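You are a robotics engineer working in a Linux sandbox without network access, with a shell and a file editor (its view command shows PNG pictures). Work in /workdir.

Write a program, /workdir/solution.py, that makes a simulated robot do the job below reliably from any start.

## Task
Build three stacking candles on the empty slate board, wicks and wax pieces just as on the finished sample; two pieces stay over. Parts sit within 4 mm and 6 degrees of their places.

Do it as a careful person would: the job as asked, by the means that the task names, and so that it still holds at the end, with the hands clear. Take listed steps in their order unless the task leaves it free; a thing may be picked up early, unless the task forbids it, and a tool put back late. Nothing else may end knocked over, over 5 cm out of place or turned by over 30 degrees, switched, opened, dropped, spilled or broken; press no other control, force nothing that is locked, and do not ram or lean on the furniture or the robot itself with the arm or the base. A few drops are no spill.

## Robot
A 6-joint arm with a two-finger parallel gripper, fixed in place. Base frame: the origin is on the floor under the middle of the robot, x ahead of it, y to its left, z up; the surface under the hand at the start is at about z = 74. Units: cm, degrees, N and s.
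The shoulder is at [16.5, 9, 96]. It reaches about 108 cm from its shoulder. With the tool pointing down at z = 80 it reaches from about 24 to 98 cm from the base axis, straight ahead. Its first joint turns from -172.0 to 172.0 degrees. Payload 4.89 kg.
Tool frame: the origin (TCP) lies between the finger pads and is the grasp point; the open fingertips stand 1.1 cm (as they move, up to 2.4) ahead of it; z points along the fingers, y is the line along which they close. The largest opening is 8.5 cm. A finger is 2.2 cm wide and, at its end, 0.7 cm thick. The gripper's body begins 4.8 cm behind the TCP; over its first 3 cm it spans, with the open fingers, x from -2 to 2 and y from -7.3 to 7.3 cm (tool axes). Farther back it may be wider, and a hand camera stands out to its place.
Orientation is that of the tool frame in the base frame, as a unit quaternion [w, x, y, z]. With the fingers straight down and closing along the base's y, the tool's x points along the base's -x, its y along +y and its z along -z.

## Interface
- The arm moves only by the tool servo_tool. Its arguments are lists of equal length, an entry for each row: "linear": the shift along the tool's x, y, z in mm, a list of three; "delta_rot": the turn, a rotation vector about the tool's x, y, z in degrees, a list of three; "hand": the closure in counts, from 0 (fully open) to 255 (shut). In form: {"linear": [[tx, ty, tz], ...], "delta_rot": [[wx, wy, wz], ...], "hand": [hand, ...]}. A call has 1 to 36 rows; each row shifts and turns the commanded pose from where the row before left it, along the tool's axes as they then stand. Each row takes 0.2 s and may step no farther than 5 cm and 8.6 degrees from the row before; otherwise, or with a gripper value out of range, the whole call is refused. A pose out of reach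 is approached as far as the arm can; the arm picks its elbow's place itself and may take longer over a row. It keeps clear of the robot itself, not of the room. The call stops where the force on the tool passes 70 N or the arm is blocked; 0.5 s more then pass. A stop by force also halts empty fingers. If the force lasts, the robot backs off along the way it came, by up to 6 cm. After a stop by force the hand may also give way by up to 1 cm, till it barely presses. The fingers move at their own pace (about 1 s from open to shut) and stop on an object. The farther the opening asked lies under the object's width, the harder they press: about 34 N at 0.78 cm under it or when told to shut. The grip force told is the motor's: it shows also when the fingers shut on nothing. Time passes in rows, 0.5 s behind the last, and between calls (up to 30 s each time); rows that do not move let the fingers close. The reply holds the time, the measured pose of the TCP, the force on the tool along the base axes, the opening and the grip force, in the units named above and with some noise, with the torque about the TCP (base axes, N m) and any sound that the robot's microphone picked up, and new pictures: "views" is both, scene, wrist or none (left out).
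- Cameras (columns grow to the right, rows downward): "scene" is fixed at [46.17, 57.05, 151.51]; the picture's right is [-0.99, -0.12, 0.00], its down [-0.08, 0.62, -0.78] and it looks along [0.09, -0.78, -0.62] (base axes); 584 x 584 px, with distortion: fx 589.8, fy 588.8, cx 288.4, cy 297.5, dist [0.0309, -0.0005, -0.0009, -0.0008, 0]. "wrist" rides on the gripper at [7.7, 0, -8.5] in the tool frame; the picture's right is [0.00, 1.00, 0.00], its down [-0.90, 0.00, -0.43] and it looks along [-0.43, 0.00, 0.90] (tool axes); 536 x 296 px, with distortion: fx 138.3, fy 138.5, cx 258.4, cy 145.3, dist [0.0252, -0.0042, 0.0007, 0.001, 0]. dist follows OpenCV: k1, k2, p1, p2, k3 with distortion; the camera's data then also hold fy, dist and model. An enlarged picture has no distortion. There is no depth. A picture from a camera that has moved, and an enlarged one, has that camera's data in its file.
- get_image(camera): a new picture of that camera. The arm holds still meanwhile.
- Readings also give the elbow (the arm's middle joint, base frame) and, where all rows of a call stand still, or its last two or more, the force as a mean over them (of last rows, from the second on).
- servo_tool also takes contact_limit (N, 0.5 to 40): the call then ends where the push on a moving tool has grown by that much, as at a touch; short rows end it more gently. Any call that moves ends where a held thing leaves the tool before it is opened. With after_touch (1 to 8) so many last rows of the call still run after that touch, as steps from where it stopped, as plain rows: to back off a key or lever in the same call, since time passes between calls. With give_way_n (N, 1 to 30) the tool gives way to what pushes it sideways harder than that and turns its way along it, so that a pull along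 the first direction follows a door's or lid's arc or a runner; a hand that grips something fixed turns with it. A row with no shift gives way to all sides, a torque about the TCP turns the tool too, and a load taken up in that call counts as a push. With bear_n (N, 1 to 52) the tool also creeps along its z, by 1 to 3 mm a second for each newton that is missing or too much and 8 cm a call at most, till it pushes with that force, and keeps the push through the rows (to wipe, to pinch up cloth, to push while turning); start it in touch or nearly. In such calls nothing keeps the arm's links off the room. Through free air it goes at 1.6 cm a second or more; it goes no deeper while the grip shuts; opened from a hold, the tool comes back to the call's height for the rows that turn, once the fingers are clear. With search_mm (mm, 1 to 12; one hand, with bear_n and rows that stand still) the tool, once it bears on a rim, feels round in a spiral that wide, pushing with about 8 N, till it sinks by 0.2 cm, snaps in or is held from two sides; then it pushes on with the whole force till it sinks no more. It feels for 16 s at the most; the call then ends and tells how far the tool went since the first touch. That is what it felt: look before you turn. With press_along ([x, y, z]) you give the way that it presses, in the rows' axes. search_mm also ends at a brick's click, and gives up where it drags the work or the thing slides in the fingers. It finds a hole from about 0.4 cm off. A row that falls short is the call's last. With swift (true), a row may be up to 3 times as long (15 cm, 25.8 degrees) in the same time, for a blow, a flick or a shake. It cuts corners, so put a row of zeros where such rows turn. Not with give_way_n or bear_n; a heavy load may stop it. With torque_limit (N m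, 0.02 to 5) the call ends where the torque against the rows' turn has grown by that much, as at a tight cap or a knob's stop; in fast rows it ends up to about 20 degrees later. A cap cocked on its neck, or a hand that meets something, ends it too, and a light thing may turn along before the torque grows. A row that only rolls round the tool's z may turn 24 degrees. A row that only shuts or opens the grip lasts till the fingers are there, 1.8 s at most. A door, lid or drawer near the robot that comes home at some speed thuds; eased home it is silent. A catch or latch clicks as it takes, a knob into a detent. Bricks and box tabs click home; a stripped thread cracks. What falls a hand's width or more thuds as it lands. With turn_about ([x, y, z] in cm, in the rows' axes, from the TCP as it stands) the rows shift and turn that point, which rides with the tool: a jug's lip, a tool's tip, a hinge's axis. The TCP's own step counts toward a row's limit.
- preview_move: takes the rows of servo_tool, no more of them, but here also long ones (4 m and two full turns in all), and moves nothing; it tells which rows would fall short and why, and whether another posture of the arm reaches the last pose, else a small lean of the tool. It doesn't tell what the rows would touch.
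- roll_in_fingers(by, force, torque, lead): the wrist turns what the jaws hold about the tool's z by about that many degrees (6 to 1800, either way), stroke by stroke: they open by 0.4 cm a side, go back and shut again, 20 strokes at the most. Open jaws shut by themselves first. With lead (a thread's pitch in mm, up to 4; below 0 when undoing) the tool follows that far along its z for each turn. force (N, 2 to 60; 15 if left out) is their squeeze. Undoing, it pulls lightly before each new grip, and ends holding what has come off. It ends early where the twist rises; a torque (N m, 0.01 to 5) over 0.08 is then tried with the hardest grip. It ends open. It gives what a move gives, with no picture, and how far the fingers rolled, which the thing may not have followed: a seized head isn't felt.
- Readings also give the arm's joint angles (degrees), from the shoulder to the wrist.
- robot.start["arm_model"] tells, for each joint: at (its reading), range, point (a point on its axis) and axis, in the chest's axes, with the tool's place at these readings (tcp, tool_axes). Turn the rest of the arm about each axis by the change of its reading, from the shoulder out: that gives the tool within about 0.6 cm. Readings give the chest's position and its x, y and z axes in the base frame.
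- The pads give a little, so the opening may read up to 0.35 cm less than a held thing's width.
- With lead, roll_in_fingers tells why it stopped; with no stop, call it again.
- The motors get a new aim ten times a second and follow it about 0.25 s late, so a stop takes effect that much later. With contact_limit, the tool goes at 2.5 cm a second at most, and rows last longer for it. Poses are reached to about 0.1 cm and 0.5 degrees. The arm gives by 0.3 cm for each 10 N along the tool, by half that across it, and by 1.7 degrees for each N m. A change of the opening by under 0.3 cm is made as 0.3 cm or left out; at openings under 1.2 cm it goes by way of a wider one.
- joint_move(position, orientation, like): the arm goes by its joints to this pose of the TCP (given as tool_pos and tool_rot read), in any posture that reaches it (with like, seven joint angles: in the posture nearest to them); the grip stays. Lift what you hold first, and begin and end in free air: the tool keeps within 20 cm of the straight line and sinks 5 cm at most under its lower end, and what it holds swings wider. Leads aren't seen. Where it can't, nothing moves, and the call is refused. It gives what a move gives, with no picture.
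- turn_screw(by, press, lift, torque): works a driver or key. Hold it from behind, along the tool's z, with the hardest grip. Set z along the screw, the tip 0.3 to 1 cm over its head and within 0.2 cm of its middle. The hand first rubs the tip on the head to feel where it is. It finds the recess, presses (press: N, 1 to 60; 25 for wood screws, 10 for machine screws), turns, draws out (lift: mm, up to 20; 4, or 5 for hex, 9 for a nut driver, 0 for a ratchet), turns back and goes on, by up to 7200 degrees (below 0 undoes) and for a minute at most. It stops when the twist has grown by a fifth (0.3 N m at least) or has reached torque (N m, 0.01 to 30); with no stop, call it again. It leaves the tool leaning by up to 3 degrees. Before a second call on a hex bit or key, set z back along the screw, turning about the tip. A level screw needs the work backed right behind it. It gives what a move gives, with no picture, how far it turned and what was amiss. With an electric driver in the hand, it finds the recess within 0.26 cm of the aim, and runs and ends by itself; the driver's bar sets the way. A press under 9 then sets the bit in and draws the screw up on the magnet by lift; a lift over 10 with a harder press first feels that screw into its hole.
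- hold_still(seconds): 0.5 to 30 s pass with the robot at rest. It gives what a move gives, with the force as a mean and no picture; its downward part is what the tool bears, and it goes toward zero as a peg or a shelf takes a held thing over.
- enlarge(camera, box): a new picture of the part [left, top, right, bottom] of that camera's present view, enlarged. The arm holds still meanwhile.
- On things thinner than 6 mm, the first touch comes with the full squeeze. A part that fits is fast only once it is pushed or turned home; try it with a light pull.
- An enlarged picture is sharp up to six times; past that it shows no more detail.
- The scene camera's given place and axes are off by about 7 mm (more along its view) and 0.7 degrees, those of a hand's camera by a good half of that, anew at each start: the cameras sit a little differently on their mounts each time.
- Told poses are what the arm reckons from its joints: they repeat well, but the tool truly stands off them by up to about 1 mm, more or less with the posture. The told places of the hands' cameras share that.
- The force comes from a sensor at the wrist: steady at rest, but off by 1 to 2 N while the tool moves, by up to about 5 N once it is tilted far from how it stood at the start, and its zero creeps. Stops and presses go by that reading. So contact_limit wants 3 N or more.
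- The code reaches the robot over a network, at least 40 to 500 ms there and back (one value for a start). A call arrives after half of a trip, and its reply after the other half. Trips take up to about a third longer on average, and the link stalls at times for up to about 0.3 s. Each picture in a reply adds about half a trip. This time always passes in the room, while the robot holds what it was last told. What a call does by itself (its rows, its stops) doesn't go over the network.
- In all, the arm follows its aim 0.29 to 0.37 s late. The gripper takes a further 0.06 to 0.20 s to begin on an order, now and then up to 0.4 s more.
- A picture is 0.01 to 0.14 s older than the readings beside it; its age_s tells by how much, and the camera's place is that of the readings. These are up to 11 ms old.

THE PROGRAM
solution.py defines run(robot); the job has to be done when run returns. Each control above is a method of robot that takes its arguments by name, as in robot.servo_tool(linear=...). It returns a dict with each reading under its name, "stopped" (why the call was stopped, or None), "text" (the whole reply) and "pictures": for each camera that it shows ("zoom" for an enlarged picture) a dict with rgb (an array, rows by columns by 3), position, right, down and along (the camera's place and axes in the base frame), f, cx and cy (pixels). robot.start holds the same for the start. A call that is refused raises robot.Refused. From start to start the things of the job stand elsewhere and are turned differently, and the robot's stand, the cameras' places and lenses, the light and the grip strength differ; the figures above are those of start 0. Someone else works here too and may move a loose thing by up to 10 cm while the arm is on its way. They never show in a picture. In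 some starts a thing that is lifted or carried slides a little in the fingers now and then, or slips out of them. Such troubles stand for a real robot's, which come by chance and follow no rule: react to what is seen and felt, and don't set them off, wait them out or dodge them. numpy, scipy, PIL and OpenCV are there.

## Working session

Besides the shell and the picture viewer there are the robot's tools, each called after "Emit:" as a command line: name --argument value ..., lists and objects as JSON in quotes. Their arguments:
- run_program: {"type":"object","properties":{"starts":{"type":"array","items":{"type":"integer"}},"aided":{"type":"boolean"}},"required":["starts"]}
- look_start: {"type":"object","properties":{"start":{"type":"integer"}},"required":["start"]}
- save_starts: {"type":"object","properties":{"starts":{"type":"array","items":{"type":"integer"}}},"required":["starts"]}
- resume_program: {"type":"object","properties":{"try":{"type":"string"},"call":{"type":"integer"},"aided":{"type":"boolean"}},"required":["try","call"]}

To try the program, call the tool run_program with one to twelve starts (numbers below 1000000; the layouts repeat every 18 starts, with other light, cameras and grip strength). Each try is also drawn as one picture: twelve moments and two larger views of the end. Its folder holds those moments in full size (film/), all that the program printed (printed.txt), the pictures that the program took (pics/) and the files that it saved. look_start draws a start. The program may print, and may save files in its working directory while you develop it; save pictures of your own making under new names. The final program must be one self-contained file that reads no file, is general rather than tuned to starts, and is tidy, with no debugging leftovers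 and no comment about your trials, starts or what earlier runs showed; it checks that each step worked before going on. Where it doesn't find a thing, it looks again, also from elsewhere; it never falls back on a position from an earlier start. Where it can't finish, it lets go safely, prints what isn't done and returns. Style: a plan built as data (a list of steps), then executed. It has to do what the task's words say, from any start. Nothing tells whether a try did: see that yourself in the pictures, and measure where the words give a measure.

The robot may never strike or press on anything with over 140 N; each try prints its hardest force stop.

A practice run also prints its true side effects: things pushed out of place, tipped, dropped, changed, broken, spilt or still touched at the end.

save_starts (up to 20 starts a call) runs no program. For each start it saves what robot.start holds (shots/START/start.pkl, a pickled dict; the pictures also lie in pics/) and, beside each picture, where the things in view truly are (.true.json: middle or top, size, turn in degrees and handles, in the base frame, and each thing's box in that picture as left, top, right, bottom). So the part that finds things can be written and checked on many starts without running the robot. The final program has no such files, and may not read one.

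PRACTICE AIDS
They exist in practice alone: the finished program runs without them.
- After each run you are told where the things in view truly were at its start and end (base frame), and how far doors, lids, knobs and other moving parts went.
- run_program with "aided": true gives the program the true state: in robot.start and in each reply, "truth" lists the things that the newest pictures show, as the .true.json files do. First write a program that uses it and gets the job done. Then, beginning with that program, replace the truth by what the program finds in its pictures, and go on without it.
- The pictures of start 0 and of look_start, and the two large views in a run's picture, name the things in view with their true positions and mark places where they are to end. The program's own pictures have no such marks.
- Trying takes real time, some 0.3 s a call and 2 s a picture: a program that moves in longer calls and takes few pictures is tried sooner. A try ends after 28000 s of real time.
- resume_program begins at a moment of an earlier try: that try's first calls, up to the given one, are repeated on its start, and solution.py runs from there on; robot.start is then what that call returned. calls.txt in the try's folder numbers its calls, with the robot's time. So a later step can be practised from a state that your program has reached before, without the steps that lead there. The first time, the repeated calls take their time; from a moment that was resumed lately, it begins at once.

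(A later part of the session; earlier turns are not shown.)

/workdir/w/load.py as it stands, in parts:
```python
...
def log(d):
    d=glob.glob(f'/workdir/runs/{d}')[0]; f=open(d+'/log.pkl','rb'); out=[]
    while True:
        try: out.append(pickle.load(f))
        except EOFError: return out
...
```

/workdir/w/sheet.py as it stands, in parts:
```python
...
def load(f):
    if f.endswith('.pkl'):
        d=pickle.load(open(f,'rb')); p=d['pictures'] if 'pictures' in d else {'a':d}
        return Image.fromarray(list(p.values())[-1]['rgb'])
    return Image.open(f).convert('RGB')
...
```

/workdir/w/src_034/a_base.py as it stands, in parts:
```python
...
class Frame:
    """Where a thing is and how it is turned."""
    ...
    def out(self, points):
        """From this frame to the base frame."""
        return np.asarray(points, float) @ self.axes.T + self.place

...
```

Emit:
run_program --starts '[10013,10024,10019,10017,10009,10010,10011,10012,10014,10016,10031,10042]'

```text
start 10013: the program ran to its end; ended at 1096 s after 659 calls; force stops 0; side effects: none; picture: runs/035_start10013/film.png
truly, at the start (base frame, cm): slate candle board middle [56.0, -61.4, 75.2], turned 45.0 degrees; short wooden wick middle [66.2, -40.9, 81.9], turned -127.0 degrees; blue wax disc middle [37.6, -61.6, 74.8], turned -35.0 degrees; cream wax cube middle [75.0, -50.3, 75.7], turned -19.0 degrees; red ribbed wax drum middle [93.0, -34.1, 75.4], turned -73.0 degrees; yellow wax cone middle [14.8, -78.0, 75.8], turned -118.0 degrees; long wooden wick middle [70.2, -43.4, 84.7], turned -127.0 degrees; green wax cube middle [85.1, -37.7, 75.7], turned 101.0 degrees; cream wax ball middle [24.4, -71.8, 75.9], turned -140.0 degrees; yellow ribbed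 wax drum middle [51.6, -36.5, 75.4], turned 64.0 degrees; blue wax cube middle [74.0, -19.9, 75.7], turned 177.0 degrees; pink wax ball middle [79.7, -43.8, 75.9], turned 47.0 degrees; medium wooden wick middle [62.2, -37.9, 83.2], turned -127.0 degrees; purple ribbed wax drum middle [18.9, -65.9, 75.4], turned 63.0 degrees; yellow wax disc middle [82.4, -24.3, 74.8], turned -164.0 degrees; green wax ball middle [65.6, -24.3, 75.9], turned -131.0 degrees
truly, at the end (base frame, cm): slate candle board middle [55.0, -60.4, 75.2], turned 45.0 degrees; blue wax disc middle [48.3, -67.1, 77.2], turned -34.0 degrees; cream wax cube middle [48.3, -67.1, 79.7], turned 0.0 degrees; red ribbed wax drum middle [48.4, -67.1, 82.8], turned -75.0 degrees; yellow wax cone middle [48.2, -67.0, 86.0], turned -118.0 degrees; green wax cube middle [55.0, -60.4, 78.1], turned 90.0 degrees; cream wax ball middle [55.0, -60.3, 81.7], turned -140.0 degrees; yellow ribbed wax drum middle [55.0, -60.4, 85.0], turned 45.0 degrees; blue wax cube middle [55.0, -60.3, 88.1], turned 180.0 degrees; pink wax ball middle [55.1, -60.4, 91.7], turned 47.0 degrees; medium wooden wick middle [61.7, -53.7, 83.2], turned -128.0 degrees; purple ribbed wax drum middle [61.8, -53.6, 77.8], turned 45.0 degrees; yellow wax disc middle [61.7, -53.6, 80.0], turned -180.0 degrees; green wax ball middle [61.8, -53.6, 82.7], turned -122.0 degrees; cream wax hexagon middle [61.7, -53.7, 85.7], turned -15.0 degrees; red wax cone middle [61.7, -53.6, 88.6], turned 108.0 degrees
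Trouble with 'put the ball, piece 3, on candle 3': the hand did not arrive (stopped in row 3: the held thing left the tool; the commanded pose is now the measured one).
The three candles are built.

start 10024: the program ran to its end; ended at 1492 s after 729 calls; force stops 0; side effects: none; picture: runs/035_start10024/film.png
truly, at the start (base frame, cm): slate candle board middle [70.4, -50.5, 75.2], turned 38.0 degrees; short wooden wick middle [80.9, -30.9, 81.9], turned -132.0 degrees; blue wax disc middle [51.8, -49.2, 74.8], turned 62.0 degrees; cream wax cube middle [66.0, -21.4, 75.7], turned -98.0 degrees; red ribbed wax drum middle [93.1, -31.7, 75.4], turned -125.0 degrees; yellow wax cone middle [33.0, -54.7, 75.8], turned -106.0 degrees; long wooden wick middle [84.7, -33.7, 84.7], turned -132.0 degrees; green wax cube middle [59.5, -26.9, 75.7], turned -162.0 degrees; cream wax ball middle [25.0, -64.0, 75.9], turned -129.0 degrees; yellow ribbed wax drum middle [47.9, -38.9, 75.4], turned -117.0 degrees; blue wax cube middle [87.4, -3.9, 75.7], turned 129.0 degrees; pink wax ball middle [56.5, -42.5, 75.9], turned -176.0 degrees; medium wooden wick middle [77.2, -27.6, 83.2], turned -132.0 degrees; purple ribbed wax drum middle [47.5, -58.4, 75.4], turned -130.0 degrees; yellow wax disc middle [94.3, -21.9, 74.8], turned -113.0 degrees; green wax ball middle [80.3, -9.5, 75.9], turned 45.0 degrees
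truly, at the end (base frame, cm): slate candle board middle [67.9, -47.4, 75.2], turned 38.0 degrees; blue wax disc middle [60.3, -53.2, 77.2], turned -43.0 degrees; cream wax cube middle [60.4, -53.3, 79.7], turned -97.0 degrees; red ribbed wax drum middle [60.4, -53.3, 82.8], turned -142.0 degrees; yellow wax cone middle [60.3, -53.3, 86.0], turned -114.0 degrees; green wax cube middle [67.9, -47.4, 78.1], turned 173.0 degrees; cream wax ball middle [67.9, -47.5, 81.7], turned -136.0 degrees; yellow ribbed wax drum middle [67.9, -47.5, 85.0], turned -142.0 degrees; blue wax cube middle [67.9, -47.4, 88.1], turned 83.0 degrees; pink wax ball middle [68.0, -47.5, 91.7], turned -168.0 degrees; medium wooden wick middle [75.4, -41.6, 83.2], turned -139.0 degrees; purple ribbed wax drum middle [75.4, -41.7, 77.8], turned -143.0 degrees; yellow wax disc middle [75.4, -41.6, 80.0], turned -135.0 degrees; green wax ball middle [75.4, -41.6, 82.7], turned 38.0 degrees; cream wax hexagon middle [75.4, -41.6, 85.7], turned -22.0 degrees; red wax cone middle [75.4, -41.6, 88.6], turned -49.0 degrees
Trouble with 'read the sample': a piece of the sample is like none on the table.
Trouble with 'put the disc, piece 1, on candle 1': the piece is not where it was.
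The three candles are built.

start 10019: the program ran to its end; ended at 1105 s after 623 calls; force stops 0; side effects: none; picture: runs/035_start10019/film.png
truly, at the start (base frame, cm): slate candle board middle [61.4, -58.3, 75.2], turned 51.0 degrees; short wooden wick middle [68.0, -36.4, 81.9], turned -129.0 degrees; blue wax disc middle [46.5, -52.8, 74.8], turned 22.0 degrees; cream wax cube middle [55.5, -30.2, 75.7], turned 43.0 degrees; red ribbed wax drum middle [84.8, -7.9, 75.4], turned 79.0 degrees; yellow wax cone middle [18.6, -76.3, 75.8], turned 153.0 degrees; long wooden wick middle [71.9, -39.0, 84.7], turned -129.0 degrees; green wax cube middle [87.1, -33.8, 75.7], turned 59.0 degrees; cream wax ball middle [29.3, -72.5, 75.9], turned -68.0 degrees; yellow ribbed wax drum middle [39.2, -48.2, 75.4], turned 159.0 degrees; blue wax cube middle [69.3, -17.9, 75.7], turned 171.0 degrees; pink wax ball middle [56.7, -44.0, 75.9], turned -127.0 degrees; medium wooden wick middle [64.1, -33.2, 83.2], turned -129.0 degrees; purple ribbed wax drum middle [25.6, -65.6, 75.4], turned 92.0 degrees; yellow wax disc middle [81.1, -21.1, 74.8], turned 65.0 degrees; green wax ball middle [64.0, -22.9, 75.9], turned -132.0 degrees
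truly, at the end (base frame, cm): slate candle board middle [59.6, -56.9, 75.2], turned 51.0 degrees; short wooden wick middle [53.6, -64.3, 81.9], turned -122.0 degrees; blue wax disc middle [53.6, -64.3, 77.2], turned 28.0 degrees; cream wax cube middle [53.7, -64.3, 79.7], turned 6.0 degrees; red ribbed wax drum middle [53.6, -64.3, 82.8], turned 80.0 degrees; yellow wax cone middle [53.6, -64.2, 86.0], turned 159.0 degrees; green wax cube middle [59.6, -56.9, 78.1], turned 96.0 degrees; cream wax ball middle [59.6, -56.9, 81.7], turned -62.0 degrees; yellow ribbed wax drum middle [59.6, -57.0, 85.0], turned 141.0 degrees; blue wax cube middle [59.5, -56.8, 88.1], turned -174.0 degrees; pink wax ball middle [59.6, -56.9, 91.7], turned -121.0 degrees; medium wooden wick middle [65.6, -49.6, 83.2], turned -123.0 degrees; purple ribbed wax drum middle [65.7, -49.7, 77.8], turned 84.0 degrees; yellow wax disc middle [65.6, -49.5, 80.0], turned 56.0 degrees; green wax ball middle [65.6, -49.6, 82.7], turned -126.0 degrees; cream wax hexagon middle [65.6, -49.5, 85.7], turned 51.0 degrees
The three candles are built.

start 10017: the program ran to its end; ended at 1030 s after 626 calls; force stops 0; side effects: none; picture: runs/035_start10017/film.png
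truly, at the start (base frame, cm): slate candle board middle [56.8, -50.4, 75.2], turned 39.0 degrees; short wooden wick middle [67.0, -31.3, 81.9], turned -131.0 degrees; blue wax disc middle [33.8, -56.2, 74.8], turned 82.0 degrees; cream wax cube middle [53.0, -25.4, 75.7], turned 94.0 degrees; red ribbed wax drum middle [50.9, -34.4, 75.4], turned 145.0 degrees; yellow wax cone middle [21.2, -55.2, 75.8], turned -117.0 degrees; long wooden wick middle [70.8, -34.1, 84.7], turned -131.0 degrees; green wax cube middle [76.0, -40.6, 75.7], turned -70.0 degrees; cream wax ball middle [25.5, -73.0, 75.9], turned 38.0 degrees; yellow ribbed wax drum middle [29.4, -43.9, 75.4], turned -61.0 degrees; blue wax cube middle [92.4, -17.0, 75.7], turned 170.0 degrees; pink wax ball middle [65.3, -18.2, 75.9], turned -82.0 degrees; medium wooden wick middle [63.2, -28.1, 83.2], turned -131.0 degrees; purple ribbed wax drum middle [29.6, -63.3, 75.4], turned 26.0 degrees; yellow wax disc middle [81.2, -21.3, 74.8], turned -108.0 degrees; green wax ball middle [74.5, -11.0, 75.9], turned -121.0 degrees
truly, at the end (base frame, cm): slate candle board middle [56.8, -50.4, 75.2], turned 39.0 degrees; short wooden wick middle [49.4, -56.3, 81.9], turned -136.0 degrees; blue wax disc middle [49.3, -56.3, 77.2], turned 76.0 degrees; cream wax cube middle [49.5, -56.3, 79.7], turned 84.0 degrees; red ribbed wax drum middle [49.4, -56.4, 82.8], turned -171.0 degrees; yellow wax cone middle [49.4, -56.3, 86.0], turned -123.0 degrees; long wooden wick middle [56.8, -50.3, 84.8], turned -136.0 degrees; green wax cube middle [56.8, -50.4, 78.1], turned -96.0 degrees; cream wax ball middle [56.7, -50.4, 81.7], turned 47.0 degrees; yellow ribbed wax drum middle [56.7, -50.4, 85.0], turned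 -50.0 degrees; blue wax cube middle [56.7, -50.4, 88.1], turned 174.0 degrees; pink wax ball middle [56.8, -50.4, 91.7], turned -88.0 degrees; medium wooden wick middle [64.1, -44.3, 83.2], turned -137.0 degrees; purple ribbed wax drum middle [64.2, -44.4, 77.8], turned 9.0 degrees; yellow wax disc middle [64.0, -44.3, 80.0], turned -127.0 degrees; green wax ball middle [64.1, -44.3, 82.7], turned -126.0 degrees
The three candles are built.

start 10009: the program ran to its end; ended at 1115 s after 637 calls; force stops 0; side effects: none; picture: runs/035_start10009/film.png
truly, at the start (base frame, cm): slate candle board middle [60.3, -54.6, 75.2], turned -135.0 degrees; short wooden wick middle [75.2, -40.8, 81.9], turned -140.0 degrees; blue wax disc middle [25.0, -86.3, 74.8], turned -79.0 degrees; cream wax cube middle [60.0, -40.7, 75.7], turned -84.0 degrees; red ribbed wax drum middle [80.4, -52.3, 75.4], turned -6.0 degrees; yellow wax cone middle [29.3, -63.7, 75.8], turned -132.0 degrees; long wooden wick middle [78.5, -44.1, 84.7], turned -140.0 degrees; green wax cube middle [86.5, -35.8, 75.7], turned 107.0 degrees; cream wax ball middle [36.8, -73.8, 75.9], turned 53.0 degrees; yellow ribbed wax drum middle [39.6, -49.2, 75.4], turned -159.0 degrees; blue wax cube middle [88.9, -17.3, 75.7], turned 39.0 degrees; pink wax ball middle [61.2, -71.4, 75.9], turned 162.0 degrees; medium wooden wick middle [72.0, -37.0, 83.2], turned -140.0 degrees; purple ribbed wax drum middle [23.7, -73.4, 75.4], turned 153.0 degrees; yellow wax disc middle [74.6, -21.5, 74.8], turned -25.0 degrees; green wax ball middle [64.6, -33.6, 75.9], turned 11.0 degrees
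truly, at the end (base frame, cm): slate candle board middle [60.3, -54.6, 75.2], turned -135.0 degrees; blue wax disc middle [67.0, -47.8, 77.2], turned -79.0 degrees; cream wax cube middle [67.0, -47.9, 79.7], turned -90.0 degrees; red ribbed wax drum middle [67.0, -47.8, 82.8], turned -15.0 degrees; yellow wax cone middle [67.0, -47.9, 86.0], turned -132.0 degrees; green wax cube middle [60.4, -54.6, 78.1], turned 90.0 degrees; cream wax ball middle [60.4, -54.7, 81.7], turned 54.0 degrees; yellow ribbed wax drum middle [60.3, -54.6, 85.0], turned -166.0 degrees; blue wax cube middle [60.4, -54.6, 88.1], turned 0.0 degrees; pink wax ball middle [60.4, -54.6, 91.7], turned -169.0 degrees; medium wooden wick middle [53.6, -61.3, 83.2], turned -140.0 degrees; yellow wax disc middle [53.5, -61.3, 80.0], turned -26.0 degrees; green wax ball middle [53.5, -61.3, 82.7], turned 11.0 degrees; cream wax hexagon middle [53.6, -61.3, 85.7], turned -15.0 degrees; red wax cone middle [53.6, -61.3, 88.6], turned -108.0 degrees; blue wax ball middle [50.8, -45.1, 75.9], turned -135.0 degrees
The three candles are built.

start 10010: the program ran to its end; ended at 1236 s after 621 calls; force stops 0; side effects: none; picture: runs/035_start10010/film.png
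truly, at the start (base frame, cm): slate candle board middle [51.0, -43.8, 75.2], turned -136.0 degrees; short wooden wick middle [64.7, -30.0, 81.9], turned -141.0 degrees; blue wax disc middle [33.3, -57.6, 74.8], turned -19.0 degrees; cream wax cube middle [47.8, -20.0, 75.7], turned -60.0 degrees; red ribbed wax drum middle [55.2, -55.4, 75.4], turned -77.0 degrees; yellow wax cone middle [20.4, -53.1, 75.8], turned 73.0 degrees; long wooden wick middle [68.0, -33.4, 84.7], turned -141.0 degrees; green wax cube middle [73.9, -15.0, 75.7], turned -35.0 degrees; cream wax ball middle [17.6, -68.2, 75.9], turned -135.0 degrees; yellow ribbed wax drum middle [37.8, -41.5, 75.4], turned -34.0 degrees; blue wax cube middle [77.2, -29.8, 75.7], turned -70.0 degrees; pink wax ball middle [44.0, -27.5, 75.9], turned -149.0 degrees; medium wooden wick middle [61.6, -26.1, 83.2], turned -141.0 degrees; purple ribbed wax drum middle [27.6, -40.6, 75.4], turned 116.0 degrees; yellow wax disc middle [71.2, -0.4, 74.8], turned 133.0 degrees; green wax ball middle [56.2, -13.4, 75.9], turned -134.0 degrees
truly, at the end (base frame, cm): slate candle board middle [51.0, -43.8, 75.2], turned -136.0 degrees; short wooden wick middle [57.9, -37.3, 81.9], turned -143.0 degrees; blue wax disc middle [57.8, -37.2, 77.2], turned -21.0 degrees; cream wax cube middle [57.8, -37.3, 79.7], turned -2.0 degrees; red ribbed wax drum middle [57.9, -37.2, 82.8], turned -106.0 degrees; yellow wax cone middle [57.8, -37.2, 86.0], turned 72.0 degrees; long wooden wick middle [51.0, -43.8, 84.8], turned -143.0 degrees; green wax cube middle [51.0, -43.8, 78.1], turned -1.0 degrees; cream wax ball middle [51.0, -43.8, 81.7], turned -136.0 degrees; yellow ribbed wax drum middle [51.0, -43.8, 85.0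], turned -107.0 degrees; blue wax cube middle [51.0, -43.8, 88.1], turned -92.0 degrees; pink wax ball middle [51.0, -43.9, 91.7], turned -150.0 degrees; medium wooden wick middle [44.1, -50.4, 83.3], turned -142.0 degrees; purple ribbed wax drum middle [44.1, -50.4, 77.8], turned 134.0 degrees; yellow wax disc middle [44.0, -50.4, 80.0], turned 147.0 degrees; green wax ball middle [44.1, -50.3, 82.7], turned -136.0 degrees
The three candles are built.

start 10011: the program ran to its end; ended at 1336 s after 675 calls; force stops 0; side effects: none; picture: runs/035_start10011/film.png
truly, at the start (base frame, cm): slate candle board middle [52.7, -41.5, 75.2], turned -134.0 degrees; short wooden wick middle [65.9, -25.1, 81.9], turned -126.0 degrees; blue wax disc middle [34.7, -56.1, 74.8], turned 52.0 degrees; cream wax cube middle [71.3, -39.2, 75.7], turned 45.0 degrees; red ribbed wax drum middle [81.4, -20.7, 75.4], turned 88.0 degrees; yellow wax cone middle [25.0, -60.9, 75.8], turned 65.0 degrees; long wooden wick middle [69.9, -27.6, 84.7], turned -126.0 degrees; green wax cube middle [64.0, -10.8, 75.7], turned -140.0 degrees; cream wax ball middle [16.2, -68.7, 75.9], turned 177.0 degrees; yellow ribbed wax drum middle [60.1, -49.4, 75.4], turned 135.0 degrees; blue wax cube middle [90.0, -8.5, 75.7], turned -166.0 degrees; pink wax ball middle [77.0, -34.8, 75.9], turned 161.0 degrees; medium wooden wick middle [61.9, -22.2, 83.2], turned -126.0 degrees; purple ribbed wax drum middle [38.0, -36.3, 75.4], turned -152.0 degrees; yellow wax disc middle [77.6, -10.5, 74.8], turned -65.0 degrees; green wax ball middle [51.9, -22.4, 75.9], turned -134.0 degrees
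truly, at the end (base frame, cm): slate candle board middle [52.7, -41.5, 75.2], turned -134.0 degrees; blue wax disc middle [59.2, -34.6, 77.2], turned 135.0 degrees; cream wax cube middle [59.3, -34.6, 79.7], turned 1.0 degrees; red ribbed wax drum middle [59.2, -34.6, 82.8], turned 76.0 degrees; yellow wax cone middle [59.2, -34.5, 86.0], turned 65.0 degrees; green wax cube middle [52.6, -41.4, 78.1], turned -179.0 degrees; cream wax ball middle [52.7, -41.5, 81.7], turned 179.0 degrees; yellow ribbed wax drum middle [52.7, -41.4, 85.0], turned 136.0 degrees; blue wax cube middle [52.7, -41.4, 88.1], turned -179.0 degrees; pink wax ball middle [52.7, -41.5, 91.7], turned -153.0 degrees; medium wooden wick middle [46.1, -48.3, 83.2], turned -125.0 degrees; purple ribbed wax drum middle [46.1, -48.3, 77.8], turned -164.0 degrees; yellow wax disc middle [46.1, -48.3, 80.0], turned -64.0 degrees; green wax ball middle [46.1, -48.3, 82.7], turned -132.0 degrees; cream wax hexagon middle [46.1, -48.3, 85.7], turned -74.0 degrees; red wax cone middle [46.1, -48.3, 88.6], turned -176.0 degrees
Trouble with 'put the disc, piece 1, on candle 1': the piece is not where it was.
The three candles are built.

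start 10012: the program ran to its end; ended at 1083 s after 653 calls; force stops 0; side effects: none; picture: runs/035_start10012/film.png
truly, at the start (base frame, cm): slate candle board middle [64.1, -35.6, 75.2], turned -133.0 degrees; short wooden wick middle [78.1, -21.9, 81.9], turned -142.0 degrees; blue wax disc middle [36.5, -50.3, 74.8], turned -54.0 degrees; cream wax cube middle [66.1, -12.7, 75.7], turned -144.0 degrees; red ribbed wax drum middle [92.5, -26.6, 75.4], turned -47.0 degrees; yellow wax cone middle [27.7, -56.7, 75.8], turned -170.0 degrees; long wooden wick middle [81.3, -25.4, 84.7], turned -142.0 degrees; green wax cube middle [73.5, -4.2, 75.7], turned -141.0 degrees; cream wax ball middle [48.9, -49.0, 75.9], turned 40.0 degrees; yellow ribbed wax drum middle [78.1, -36.7, 75.4], turned 143.0 degrees; blue wax cube middle [88.2, 8.8, 75.7], turned -141.0 degrees; pink wax ball middle [60.2, -22.0, 75.9], turned -49.0 degrees; medium wooden wick middle [75.1, -18.0, 83.2], turned -142.0 degrees; purple ribbed wax drum middle [42.7, -45.3, 75.4], turned 64.0 degrees; yellow wax disc middle [97.1, -4.6, 74.8], turned 23.0 degrees; green wax ball middle [86.1, -4.9, 75.9], turned 44.0 degrees
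truly, at the end (base frame, cm): slate candle board middle [64.1, -35.6, 75.2], turned -133.0 degrees; blue wax disc middle [70.5, -28.6, 77.2], turned -59.0 degrees; cream wax cube middle [70.7, -28.7, 79.7], turned -178.0 degrees; red ribbed wax drum middle [70.7, -28.7, 82.8], turned -44.0 degrees; yellow wax cone middle [70.6, -28.6, 86.0], turned -169.0 degrees; green wax cube middle [64.0, -35.5, 78.1], turned -179.0 degrees; cream wax ball middle [64.2, -35.6, 81.7], turned 42.0 degrees; yellow ribbed wax drum middle [64.0, -35.5, 85.0], turned 166.0 degrees; blue wax cube middle [64.1, -35.5, 88.1], turned -178.0 degrees; pink wax ball middle [64.1, -35.5, 91.7], turned -32.0 degrees; medium wooden wick middle [57.5, -42.4, 83.2], turned -142.0 degrees; yellow wax disc middle [57.5, -42.3, 80.0], turned 27.0 degrees; green wax ball middle [57.5, -42.4, 82.7], turned 45.0 degrees; cream wax hexagon middle [57.6, -42.4, 85.7], turned 106.0 degrees; red wax cone middle [57.5, -42.4, 88.6], turned 123.0 degrees; blue wax ball middle [54.3, -27.4, 75.9], turned -135.0 degrees
The three candles are built.

start 10014: the program ran to its end; ended at 1178 s after 644 calls; force stops 0; side effects: none; picture: runs/035_start10014/film.png
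truly, at the start (base frame, cm): slate candle board middle [54.0, -41.2, 75.2], turned -135.0 degrees; short wooden wick middle [61.1, -21.4, 81.9], turned -136.0 degrees; blue wax disc middle [36.0, -51.7, 74.8], turned -163.0 degrees; cream wax cube middle [73.9, -28.2, 75.7], turned 108.0 degrees; red ribbed wax drum middle [68.4, -43.3, 75.4], turned 126.0 degrees; yellow wax cone middle [24.3, -44.9, 75.8], turned -117.0 degrees; long wooden wick middle [64.7, -24.5, 84.7], turned -136.0 degrees; green wax cube middle [74.6, -4.1, 75.7], turned 115.0 degrees; cream wax ball middle [23.2, -65.9, 75.9], turned 145.0 degrees; yellow ribbed wax drum middle [50.1, -26.2, 75.4], turned -91.0 degrees; blue wax cube middle [88.5, -6.0, 75.7], turned -57.0 degrees; pink wax ball middle [61.4, -51.1, 75.9], turned 69.0 degrees; medium wooden wick middle [57.6, -17.8, 83.2], turned -136.0 degrees; purple ribbed wax drum middle [24.2, -55.2, 75.4], turned 9.0 degrees; yellow wax disc middle [81.7, -18.9, 74.8], turned 128.0 degrees; green wax ball middle [89.5, -16.6, 75.9], turned 130.0 degrees
truly, at the end (base frame, cm): slate candle board middle [54.0, -41.2, 75.2], turned -135.0 degrees; blue wax disc middle [60.7, -34.4, 77.2], turned 152.0 degrees; cream wax cube middle [60.7, -34.5, 79.7], turned 90.0 degrees; red ribbed wax drum middle [60.7, -34.5, 82.8], turned 105.0 degrees; yellow wax cone middle [60.7, -34.4, 86.0], turned -117.0 degrees; long wooden wick middle [54.0, -41.2, 84.8], turned -138.0 degrees; green wax cube middle [54.0, -41.2, 78.1], turned 90.0 degrees; cream wax ball middle [54.0, -41.3, 81.7], turned 146.0 degrees; yellow ribbed wax drum middle [54.1, -41.2, 85.0], turned -75.0 degrees; blue wax cube middle [54.1, -41.2, 88.1], turned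 -90.0 degrees; pink wax ball middle [54.0, -41.2, 91.7], turned 69.0 degrees; medium wooden wick middle [47.3, -47.9, 83.2], turned -136.0 degrees; purple ribbed wax drum middle [47.4, -47.9, 77.8], turned 15.0 degrees; yellow wax disc middle [47.3, -47.9, 80.0], turned 127.0 degrees; green wax ball middle [47.3, -48.0, 82.7], turned 130.0 degrees; cream wax hexagon middle [47.3, -47.9, 85.7], turned -135.0 degrees
The three candles are built.

start 10016: the program ran to its end; ended at 1487 s after 720 calls; force stops 0; side effects: none; picture: runs/035_start10016/film.png
truly, at the start (base frame, cm): slate candle board middle [61.8, -56.0, 75.2], turned -132.0 degrees; short wooden wick middle [71.2, -36.0, 81.9], turned -132.0 degrees; blue wax disc middle [25.2, -77.9, 74.8], turned 58.0 degrees; cream wax cube middle [62.3, -38.0, 75.7], turned 133.0 degrees; red ribbed wax drum middle [92.7, -31.3, 75.4], turned 144.0 degrees; yellow wax cone middle [28.1, -68.5, 75.8], turned -3.0 degrees; long wooden wick middle [75.0, -38.8, 84.7], turned -132.0 degrees; green wax cube middle [84.1, -37.8, 75.7], turned 44.0 degrees; cream wax ball middle [38.4, -54.6, 75.9], turned -146.0 degrees; yellow ribbed wax drum middle [55.2, -35.1, 75.4], turned 97.0 degrees; blue wax cube middle [80.8, -16.7, 75.7], turned -33.0 degrees; pink wax ball middle [78.0, -56.0, 75.9], turned -173.0 degrees; medium wooden wick middle [67.5, -32.7, 83.2], turned -132.0 degrees; purple ribbed wax drum middle [18.9, -72.2, 75.4], turned -143.0 degrees; yellow wax disc middle [82.0, -47.6, 74.8], turned 18.0 degrees; green wax ball middle [72.1, -20.2, 75.9], turned -26.0 degrees
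truly, at the end (base frame, cm): slate candle board middle [61.8, -56.0, 75.2], turned -132.0 degrees; short wooden wick middle [68.2, -48.9, 81.9], turned -128.0 degrees; blue wax disc middle [68.1, -48.9, 77.2], turned 77.0 degrees; cream wax cube middle [68.1, -48.9, 79.7], turned 93.0 degrees; red ribbed wax drum middle [68.3, -48.9, 82.8], turned 138.0 degrees; yellow wax cone middle [68.2, -48.9, 86.0], turned -30.0 degrees; green wax cube middle [61.8, -56.0, 78.1], turned 3.0 degrees; cream wax ball middle [61.8, -56.0, 81.7], turned -168.0 degrees; yellow ribbed wax drum middle [61.9, -56.0, 85.0], turned 78.0 degrees; blue wax cube middle [61.8, -56.0, 88.1], turned 3.0 degrees; pink wax ball middle [61.8, -55.9, 91.7], turned -173.0 degrees; medium wooden wick middle [55.5, -63.1, 83.2], turned -126.0 degrees; purple ribbed wax drum middle [55.5, -63.0, 77.8], turned -132.0 degrees; yellow wax disc middle [55.4, -63.0, 80.0], turned 6.0 degrees; green wax ball middle [55.5, -63.0, 82.7], turned -23.0 degrees; cream wax hexagon middle [55.5, -63.0, 85.7], turned 48.0 degrees
Trouble with 'put the ball, piece 2, on candle 2': the hand did not arrive (stopped in row 4: the held thing left the tool; the commanded pose is now the measured one).
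The three candles are built.

start 10031: the program ran to its end; ended at 1355 s after 752 calls; force stops 0; side effects: none; picture: runs/035_start10031/film.png
truly, at the start (base frame, cm): slate candle board middle [56.1, -61.3, 75.2], turned 45.0 degrees; short wooden wick middle [66.2, -40.8, 81.9], turned -127.0 degrees; blue wax disc middle [37.6, -61.6, 74.8], turned -35.0 degrees; cream wax cube middle [75.0, -50.3, 75.7], turned -19.0 degrees; red ribbed wax drum middle [93.0, -34.0, 75.4], turned -73.0 degrees; yellow wax cone middle [14.8, -78.0, 75.8], turned -118.0 degrees; long wooden wick middle [70.2, -43.3, 84.7], turned -127.0 degrees; green wax cube middle [85.1, -37.7, 75.7], turned 101.0 degrees; cream wax ball middle [24.4, -71.8, 75.9], turned -140.0 degrees; yellow ribbed wax drum middle [51.6, -36.5, 75.4], turned 64.0 degrees; blue wax cube middle [74.0, -19.8, 75.7], turned 177.0 degrees; pink wax ball middle [79.7, -43.8, 75.9], turned 47.0 degrees; medium wooden wick middle [62.3, -37.9, 83.2], turned -127.0 degrees; purple ribbed wax drum middle [19.0, -65.9, 75.4], turned 63.0 degrees; yellow wax disc middle [82.4, -24.3, 74.8], turned -164.0 degrees; green wax ball middle [65.6, -24.3, 75.9], turned -131.0 degrees
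truly, at the end (base frame, cm): slate candle board middle [55.0, -60.3, 75.2], turned 45.0 degrees; short wooden wick middle [48.3, -67.0, 81.9], turned -126.0 degrees; blue wax disc middle [48.2, -67.0, 77.2], turned -34.0 degrees; cream wax cube middle [48.4, -67.1, 79.7], turned 0.0 degrees; red ribbed wax drum middle [48.3, -67.1, 82.8], turned -45.0 degrees; yellow wax cone middle [48.3, -67.0, 86.0], turned -118.0 degrees; long wooden wick middle [55.0, -60.3, 84.8], turned -127.0 degrees; green wax cube middle [55.0, -60.4, 78.1], turned 90.0 degrees; cream wax ball middle [55.0, -60.3, 81.7], turned -139.0 degrees; yellow ribbed wax drum middle [54.9, -60.2, 85.0], turned 74.0 degrees; blue wax cube middle [55.0, -60.3, 88.1], turned 180.0 degrees; pink wax ball middle [55.0, -60.3, 91.7], turned 47.0 degrees; medium wooden wick middle [61.8, -53.6, 83.2], turned -127.0 degrees; purple ribbed wax drum middle [61.8, -53.7, 77.8], turned 45.0 degrees; yellow wax disc middle [61.8, -53.6, 80.0], turned -179.0 degrees; green wax ball middle [61.7, -53.6, 82.7], turned -70.0 degrees
Trouble with 'put the disc, piece 1, on candle 1': the piece is not where it was.
Trouble with 'put the ball, piece 3, on candle 3': the hand did not arrive (stopped in row 4: the held thing left the tool; the commanded pose is now the measured one).
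The three candles are built.

start 10042: the program ran to its end; ended at 1084 s after 632 calls; force stops 0; side effects: none; picture: runs/035_start10042/film.png
truly, at the start (base frame, cm): slate candle board middle [70.4, -50.5, 75.2], turned 38.0 degrees; short wooden wick middle [80.9, -30.9, 81.9], turned -132.0 degrees; blue wax disc middle [51.8, -49.1, 74.8], turned 62.0 degrees; cream wax cube middle [66.0, -21.3, 75.7], turned -98.0 degrees; red ribbed wax drum middle [93.1, -31.7, 75.4], turned -125.0 degrees; yellow wax cone middle [33.0, -54.7, 75.8], turned -106.0 degrees; long wooden wick middle [84.7, -33.7, 84.7], turned -132.0 degrees; green wax cube middle [59.5, -26.9, 75.7], turned -162.0 degrees; cream wax ball middle [25.0, -64.0, 75.9], turned -129.0 degrees; yellow ribbed wax drum middle [48.0, -38.9, 75.4], turned -117.0 degrees; blue wax cube middle [87.4, -3.9, 75.7], turned 129.0 degrees; pink wax ball middle [56.5, -42.5, 75.9], turned -176.0 degrees; medium wooden wick middle [77.3, -27.6, 83.2], turned -132.0 degrees; purple ribbed wax drum middle [47.5, -58.4, 75.4], turned -129.0 degrees; yellow wax disc middle [94.4, -21.9, 74.8], turned -113.0 degrees; green wax ball middle [80.3, -9.5, 75.9], turned 45.0 degrees
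truly, at the end (base frame, cm): slate candle board middle [67.9, -47.4, 75.2], turned 38.0 degrees; blue wax disc middle [60.4, -53.2, 77.2], turned 25.0 degrees; cream wax cube middle [60.4, -53.3, 79.7], turned -97.0 degrees; red ribbed wax drum middle [60.5, -53.3, 82.8], turned -112.0 degrees; yellow wax cone middle [60.4, -53.2, 86.0], turned -113.0 degrees; green wax cube middle [68.0, -47.4, 78.1], turned 173.0 degrees; cream wax ball middle [68.0, -47.4, 81.7], turned -136.0 degrees; yellow ribbed wax drum middle [68.0, -47.5, 85.0], turned -142.0 degrees; blue wax cube middle [67.9, -47.5, 88.1], turned 83.0 degrees; pink wax ball middle [67.9, -47.4, 91.7], turned -168.0 degrees; medium wooden wick middle [75.4, -41.6, 83.2], turned -138.0 degrees; purple ribbed wax drum middle [75.4, -41.6, 77.8], turned -142.0 degrees; yellow wax disc middle [75.4, -41.5, 80.0], turned -120.0 degrees; green wax ball middle [75.4, -41.6, 82.7], turned 39.0 degrees; cream wax hexagon middle [75.4, -41.6, 85.7], turned -22.0 degrees; red wax cone middle [75.5, -41.5, 88.6], turned -49.0 degrees
The three candles are built.
```

```bash
cd /workdir && python - <<'EOF' | python w/check.py
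N=dict(B='slate candle board',s='short wooden wick',l='long wooden wick',m='medium wooden wick',bd='blue wax disc',cc='cream wax cube',rd='red ribbed wax drum',yc='yellow wax cone',gc='green wax cube',cb='cream wax ball',yd='yellow ribbed wax drum',bc='blue wax cube',pb='pink wax ball',pd='purple ribbed wax drum',ydi='yellow wax disc',gb='green wax ball',ch='cream wax hexagon',rc='red wax cone')
D='''10013|B 55.0 -60.4 75.2 45|bd 48.3 -67.1 77.2 -34|cc 48.3 -67.1 79.7 0|rd 48.4 -67.1 82.8 -75|yc 48.2 -67.0 86.0 -118|gc 55.0 -60.4 78.1 90|cb 55.0 -60.3 81.7 -140|yd 55.0 -60.4 85.0 45|bc 55.0 -60.3 88.1 180|pb 55.1 -60.4 91.7 47|m 61.7 -53.7 83.2 -128|pd 61.8 -53.6 77.8 45|ydi 61.7 -53.6 80.0 -180|gb 61.8 -53.6 82.7 -122|ch 61.7 -53.7 85.7 -15|rc 61.7 -53.6 88.6 108
10024|B 67.9 -47.4 75.2 38|bd 60.3 -53.2 77.2 -43|cc 60.4 -53.3 79.7 -97|rd 60.4 -53.3 82.8 -142|yc 60.3 -53.3 86.0 -114|gc 67.9 -47.4 78.1 173|cb 67.9 -47.5 81.7 -136|yd 67.9 -47.5 85.0 -142|bc 67.9 -47.4 88.1 83|pb 68.0 -47.5 91.7 -168|m 75.4 -41.6 83.2 -139|pd 75.4 -41.7 77.8 -143|ydi 75.4 -41.6 80.0 -135|gb 75.4 -41.6 82.7 38|ch 75.4 -41.6 85.7 -22|rc 75.4 -41.6 88.6 -49
10019|B 59.6 -56.9 75.2 51|s 53.6 -64.3 81.9 -122|bd 53.6 -64.3 77.2 28|cc 53.7 -64.3 79.7 6|rd 53.6 -64.3 82.8 80|yc 53.6 -64.2 86.0 159|gc 59.6 -56.9 78.1 96|cb 59.6 -56.9 81.7 -62|yd 59.6 -57.0 85.0 141|bc 59.5 -56.8 88.1 -174|pb 59.6 -56.9 91.7 -121|m 65.6 -49.6 83.2 -123|pd 65.7 -49.7 77.8 84|ydi 65.6 -49.5 80.0 56|gb 65.6 -49.6 82.7 -126|ch 65.6 -49.5 85.7 51
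10017|B 56.8 -50.4 75.2 39|s 49.4 -56.3 81.9 -136|bd 49.3 -56.3 77.2 76|cc 49.5 -56.3 79.7 84|rd 49.4 -56.4 82.8 -171|yc 49.4 -56.3 86.0 -123|l 56.8 -50.3 84.8 -136|gc 56.8 -50.4 78.1 -96|cb 56.7 -50.4 81.7 47|yd 56.7 -50.4 85.0 -50|bc 56.7 -50.4 88.1 174|pb 56.8 -50.4 91.7 -88|m 64.1 -44.3 83.2 -137|pd 64.2 -44.4 77.8 9|ydi 64.0 -44.3 80.0 -127|gb 64.1 -44.3 82.7 -126
10009|B 60.3 -54.6 75.2 -135|bd 67.0 -47.8 77.2 -79|cc 67.0 -47.9 79.7 -90|rd 67.0 -47.8 82.8 -15|yc 67.0 -47.9 86.0 -132|gc 60.4 -54.6 78.1 90|cb 60.4 -54.7 81.7 54|yd 60.3 -54.6 85.0 -166|bc 60.4 -54.6 88.1 0|pb 60.4 -54.6 91.7 -169|m 53.6 -61.3 83.2 -140|ydi 53.5 -61.3 80.0 -26|gb 53.5 -61.3 82.7 11|ch 53.6 -61.3 85.7 -15|rc 53.6 -61.3 88.6 -108
10010|B 51.0 -43.8 75.2 -136|s 57.9 -37.3 81.9 -143|bd 57.8 -37.2 77.2 -21|cc 57.8 -37.3 79.7 -2|rd 57.9 -37.2 82.8 -106|yc 57.8 -37.2 86.0 72|l 51.0 -43.8 84.8 -143|gc 51.0 -43.8 78.1 -1|cb 51.0 -43.8 81.7 -136|yd 51.0 -43.8 85.0 -107|bc 51.0 -43.8 88.1 -92|pb 51.0 -43.9 91.7 -150|m 44.1 -50.4 83.3 -142|pd 44.1 -50.4 77.8 134|ydi 44.0 -50.4 80.0 147|gb 44.1 -50.3 82.7 -136
10011|B 52.7 -41.5 75.2 -134|bd 59.2 -34.6 77.2 135|cc 59.3 -34.6 79.7 1|rd 59.2 -34.6 82.8 76|yc 59.2 -34.5 86.0 65|gc 52.6 -41.4 78.1 -179|cb 52.7 -41.5 81.7 179|yd 52.7 -41.4 85.0 136|bc 52.7 -41.4 88.1 -179|pb 52.7 -41.5 91.7 -153|m 46.1 -48.3 83.2 -125|pd 46.1 -48.3 77.8 -164|ydi 46.1 -48.3 80.0 -64|gb 46.1 -48.3 82.7 -132|ch 46.1 -48.3 85.7 -74|rc 46.1 -48.3 88.6 -176
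10012|B 64.1 -35.6 75.2 -133|bd 70.5 -28.6 77.2 -59|cc 70.7 -28.7 79.7 -178|rd 70.7 -28.7 82.8 -44|yc 70.6 -28.6 86.0 -169|gc 64.0 -35.5 78.1 -179|cb 64.2 -35.6 81.7 42|yd 64.0 -35.5 85.0 166|bc 64.1 -35.5 88.1 -178|pb 64.1 -35.5 91.7 -32|m 57.5 -42.4 83.2 -142|ydi 57.5 -42.3 80.0 27|gb 57.5 -42.4 82.7 45|ch 57.6 -42.4 85.7 106|rc 57.5 -42.4 88.6 123
10014|B 54.0 -41.2 75.2 -135|bd 60.7 -34.4 77.2 152|cc 60.7 -34.5 79.7 90|rd 60.7 -34.5 82.8 105|yc 60.7 -34.4 86.0 -117|l 54.0 -41.2 84.8 -138|gc 54.0 -41.2 78.1 90|cb 54.0 -41.3 81.7 146|yd 54.1 -41.2 85.0 -75|bc 54.1 -41.2 88.1 -90|pb 54.0 -41.2 91.7 69|m 47.3 -47.9 83.2 -136|pd 47.4 -47.9 77.8 15|ydi 47.3 -47.9 80.0 127|gb 47.3 -48.0 82.7 130|ch 47.3 -47.9 85.7 -135
10016|B 61.8 -56.0 75.2 -132|s 68.2 -48.9 81.9 -128|bd 68.1 -48.9 77.2 77|cc 68.1 -48.9 79.7 93|rd 68.3 -48.9 82.8 138|yc 68.2 -48.9 86.0 -30|gc 61.8 -56.0 78.1 3|cb 61.8 -56.0 81.7 -168|yd 61.9 -56.0 85.0 78|bc 61.8 -56.0 88.1 3|pb 61.8 -55.9 91.7 -173|m 55.5 -63.1 83.2 -126|pd 55.5 -63.0 77.8 -132|ydi 55.4 -63.0 80.0 6|gb 55.5 -63.0 82.7 -23|ch 55.5 -63.0 85.7 48
10031|B 55.0 -60.3 75.2 45|s 48.3 -67.0 81.9 -126|bd 48.2 -67.0 77.2 -34|cc 48.4 -67.1 79.7 0|rd 48.3 -67.1 82.8 -45|yc 48.3 -67.0 86.0 -118|l 55.0 -60.3 84.8 -127|gc 55.0 -60.4 78.1 90|cb 55.0 -60.3 81.7 -139|yd 54.9 -60.2 85.0 74|bc 55.0 -60.3 88.1 180|pb 55.0 -60.3 91.7 47|m 61.8 -53.6 83.2 -127|pd 61.8 -53.7 77.8 45|ydi 61.8 -53.6 80.0 -179|gb 61.7 -53.6 82.7 -70
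10042|B 67.9 -47.4 75.2 38|bd 60.4 -53.2 77.2 25|cc 60.4 -53.3 79.7 -97|rd 60.5 -53.3 82.8 -112|yc 60.4 -53.2 86.0 -113|gc 68.0 -47.4 78.1 173|cb 68.0 -47.4 81.7 -136|yd 68.0 -47.5 85.0 -142|bc 67.9 -47.5 88.1 83|pb 67.9 -47.4 91.7 -168|m 75.4 -41.6 83.2 -138|pd 75.4 -41.6 77.8 -142|ydi 75.4 -41.5 80.0 -120|gb 75.4 -41.6 82.7 39|ch 75.4 -41.6 85.7 -22|rc 75.5 -41.5 88.6 -49'''
for l in D.split('\n'):
    s,*T=l.split('|'); print(s+':','; '.join('%s middle [%s, %s, %s], turned %s degrees'%(N[t.split()[0]],*t.split()[1:]) for t in T))
EOF
python - <<'EOF'
import cv2,glob,numpy as np
ims=[]
for d in sorted(glob.glob('/workdir/runs/035_*')):
    fs=sorted(glob.glob(d+'/pics/*_zoom.png'),key=lambda f:int(f.split('/')[-1].split('_')[0]))
    i=cv2.resize(cv2.imread(fs[-2])[::-1,::-1].copy(),(536,294)); cv2.putText(i,d[-5:],(5,20),0,.7,(255,255,255),2); ims.append(i)
cv2.imwrite('/workdir/w/a.png',np.vstack([np.hstack(ims[k:k+3]) for k in range(0,12,3)]))
EOF
```

```text
10013 OK  worst 0.14 cm (yellow wax cone), 0 deg (yellow ribbed wax drum) | unlisted: ['short wooden wick', 'long wooden wick']
10024 OK  worst 0.15 cm (purple ribbed wax drum), 1 deg (purple ribbed wax drum) | unlisted: ['short wooden wick', 'long wooden wick']
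10019 OK  worst 0.22 cm (purple ribbed wax drum), 3 deg (purple ribbed wax drum) | unlisted: ['long wooden wick', 'red wax cone']
10017 OK  worst 0.22 cm (yellow wax disc), 1 deg (yellow ribbed wax drum) | unlisted: ['cream wax hexagon', 'red wax cone']
10009 OK  worst 0.14 cm (cream wax ball), 1 deg (yellow ribbed wax drum) | unlisted: ['short wooden wick', 'long wooden wick', 'purple ribbed wax drum']
10010 OK  worst 0.17 cm (yellow wax disc), 1 deg (yellow ribbed wax drum) | unlisted: ['cream wax hexagon', 'red wax cone']
10011 OK  worst 0.19 cm (yellow wax cone), 0 deg (yellow ribbed wax drum) | unlisted: ['short wooden wick', 'long wooden wick']
10012 OK  worst 0.28 cm (yellow wax disc), 1 deg (yellow ribbed wax drum) | unlisted: ['short wooden wick', 'long wooden wick', 'purple ribbed wax drum']
10014 OK  worst 0.12 cm (purple ribbed wax drum), 0 deg (yellow ribbed wax drum) | unlisted: ['short wooden wick', 'red wax cone']
10016 OK  worst 0.15 cm (red ribbed wax drum), 0 deg (yellow ribbed wax drum) | unlisted: ['long wooden wick', 'red wax cone']
10031 OK  worst 0.14 cm (purple ribbed wax drum), 1 deg (yellow ribbed wax drum) | unlisted: ['cream wax hexagon', 'red wax cone']
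10042 OK  worst 0.14 cm (yellow ribbed wax drum), 0 deg (yellow ribbed wax drum) | unlisted: ['short wooden wick', 'long wooden wick']
```

View /workdir/w/a.png

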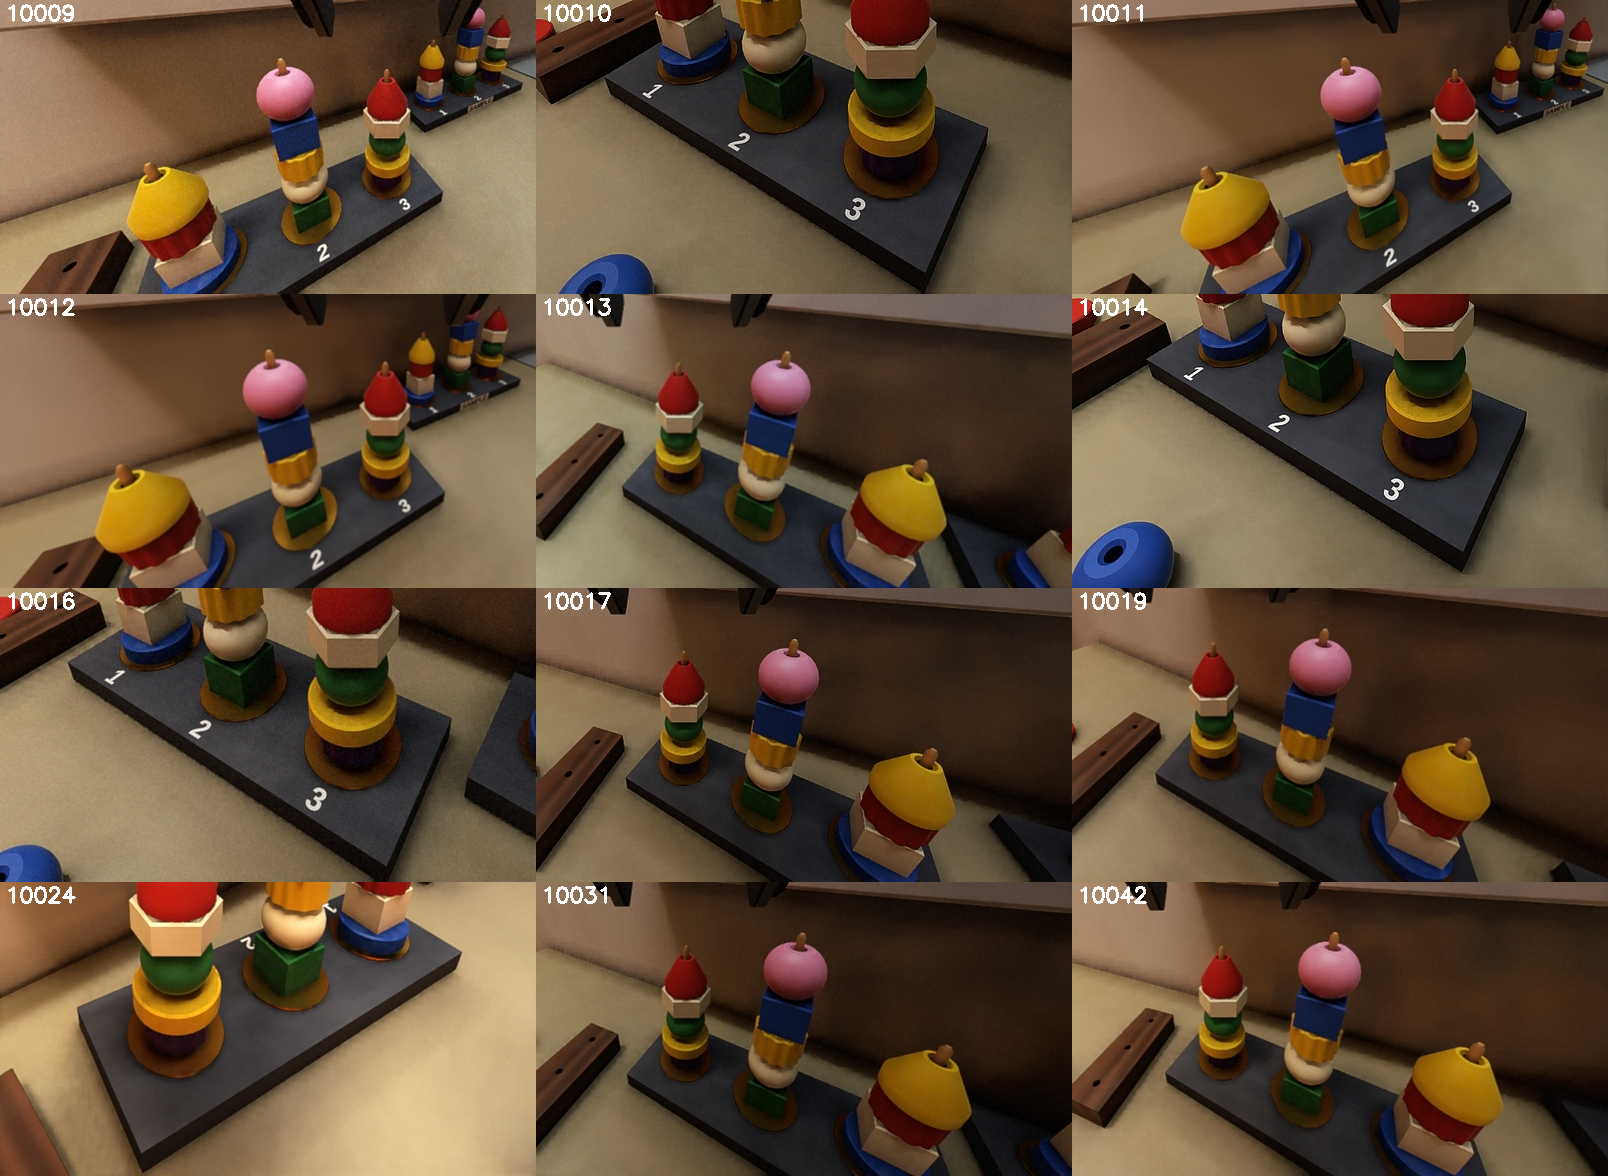

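```bash
cd /workdir && cp -r src w/src_035; grep -l "left the tool" runs/*/printed.txt runs/*/notes.txt 2>/dev/null | cut -d/ -f2 | sort -u | tr '\n' ' '; echo; cat > w/t43.py <<'EOF'
exec(open('/workdir/w/load.py').read())
R=[]
for d in sorted(glob.glob('/workdir/runs/0[23]*/log.pkl')):
    fh=open(d,'rb')
    try:
      while True:
        e=pickle.load(fh)
        if 'state' not in e or e['tag'].startswith('put'): break
        if 'check_foot' in e['by'][:2] and e['state']['hold']:
            foot=Frame(*e['tool']).out(e['state']['hold'][0]); R.append((foot[2]-e['state']['board'][0][2],d.split('/')[3],e['tag']))
    except EOFError: pass
R.sort(); print(len(R)); print([(round(a,2),b) for a,b,c in R[:4]+R[-8:]])
EOF
python w/t43.py; grep -h "check_hold pic" runs/0[23]*/notes.txt | python -c "
import sys,re
v=[]
for l in sys.stdin:
    m=re.search(r'\[(.*?)\]',l)
    if m: v.append(float(m.group(1).split()[2]))
v.sort(); print(len(v),v[:30])"
python - <<'EOF'
import json,glob
fs=sorted(glob.glob('/workdir/runs/035_start10024/pics/*_zoom.json'),key=lambda f:int(f.split('/')[-1].split('_')[0]))
for k,f in enumerate(fs[50:100],50):
    j=json.load(open(f)); print(k,f.split('/')[-1][:3],[round(x) for x in j['position']],round(j['f']),end=' | ')
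EOF
```

```text
006_start10 019_start11 021_start3012 030_start6008 032_start7007 034_start9000 034_start9011 035_start10013 035_start10016 035_start10031 
140
[(np.float64(-0.67), '030_start6009'), (np.float64(-0.61), '030_start6014'), (np.float64(-0.05), '033_start8026'), (np.float64(-0.05), '033_start8021'), (np.float64(0.13), '030_start6017'), (np.float64(0.14), '025_start4009'), (np.float64(0.15), '030_start6017'), (np.float64(0.15), '030_start6008'), (np.float64(0.16), '030_start6008'), (np.float64(0.25), '030_start6013'), (np.float64(0.55), '033_start8026'), (np.float64(0.63), '030_start6016')]
672 [-1.97, -1.49, -1.23, -0.7, -0.66, -0.58, -0.49, -0.47, -0.4, -0.34, -0.33, -0.25, -0.19, -0.17, -0.15, -0.14, -0.14, -0.12, -0.1, -0.1, -0.09, -0.09, -0.07, -0.06, -0.06, -0.05, -0.04, -0.04, -0.04, -0.03]
50 093 [79, -13, 104] 540 | 51 094 [79, -13, 104] 476 | 52 095 [79, -13, 104] 490 | 53 096 [79, -13, 104] 513 | 54 098 [64, -29, 104] 523 | 55 100 [64, -29, 104] 476 | 56 101 [64, -29, 104] 492 | 57 102 [64, -29, 104] 516 | 58 105 [27, -67, 98] 412 | 59 107 [34, -60, 99] 422 | 60 109 [35, -54, 88] 277 | 61 112 [28, -61, 88] 277 | 62 114 [21, -67, 88] 277 | 63 119 [26, -68, 114] 219 | 64 121 [41, -52, 114] 219 | 65 123 [57, -37, 114] 219 | 66 126 [73, -21, 114] 218 | 67 128 [83, -1, 112] 221 | 68 130 [83, -1, 112] 833 | 69 131 [83, -1, 112] 823 | 70 133 [83, -1, 112] 825 | 71 134 [83, -1, 112] 827 | 72 135 [83, -1, 112] 834 | 73 137 [73, -21, 114] 829 | 74 138 [73, -21, 114] 826 | 75 139 [73, -21, 114] 826 | 76 140 [73, -21, 114] 829 | 77 141 [73, -21, 114] 837 | 78 142 [73, -21, 114] 829 | 79 143 [73, -21, 114] 836 | 80 146 [57, -37, 114] 827 | 81 147 [57, -37, 114] 835 | 82 148 [57, -37, 114] 837 | 83 149 [57, -37, 114] 826 | 84 150 [57, -37, 114] 829 | 85 151 [57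, -37, 114] 836 | 86 152 [57, -37, 114] 830 | 87 153 [57, -37, 114] 831 | 88 156 [41, -52, 113] 834 | 89 157 [41, -52, 113] 836 | 90 158 [41, -52, 113] 829 | 91 159 [41, -52, 113] 833 | 92 160 [41, -52, 113] 826 | 93 161 [41, -52, 113] 825 | 94 162 [41, -52, 113] 827 | 95 163 [41, -52, 113] 827 | 96 164 [41, -52, 113] 830 | 97 166 [26, -68, 114] 831 | 98 167 [26, -68, 114] 826 | 99 168 [26, -68, 114] 827 | 
```

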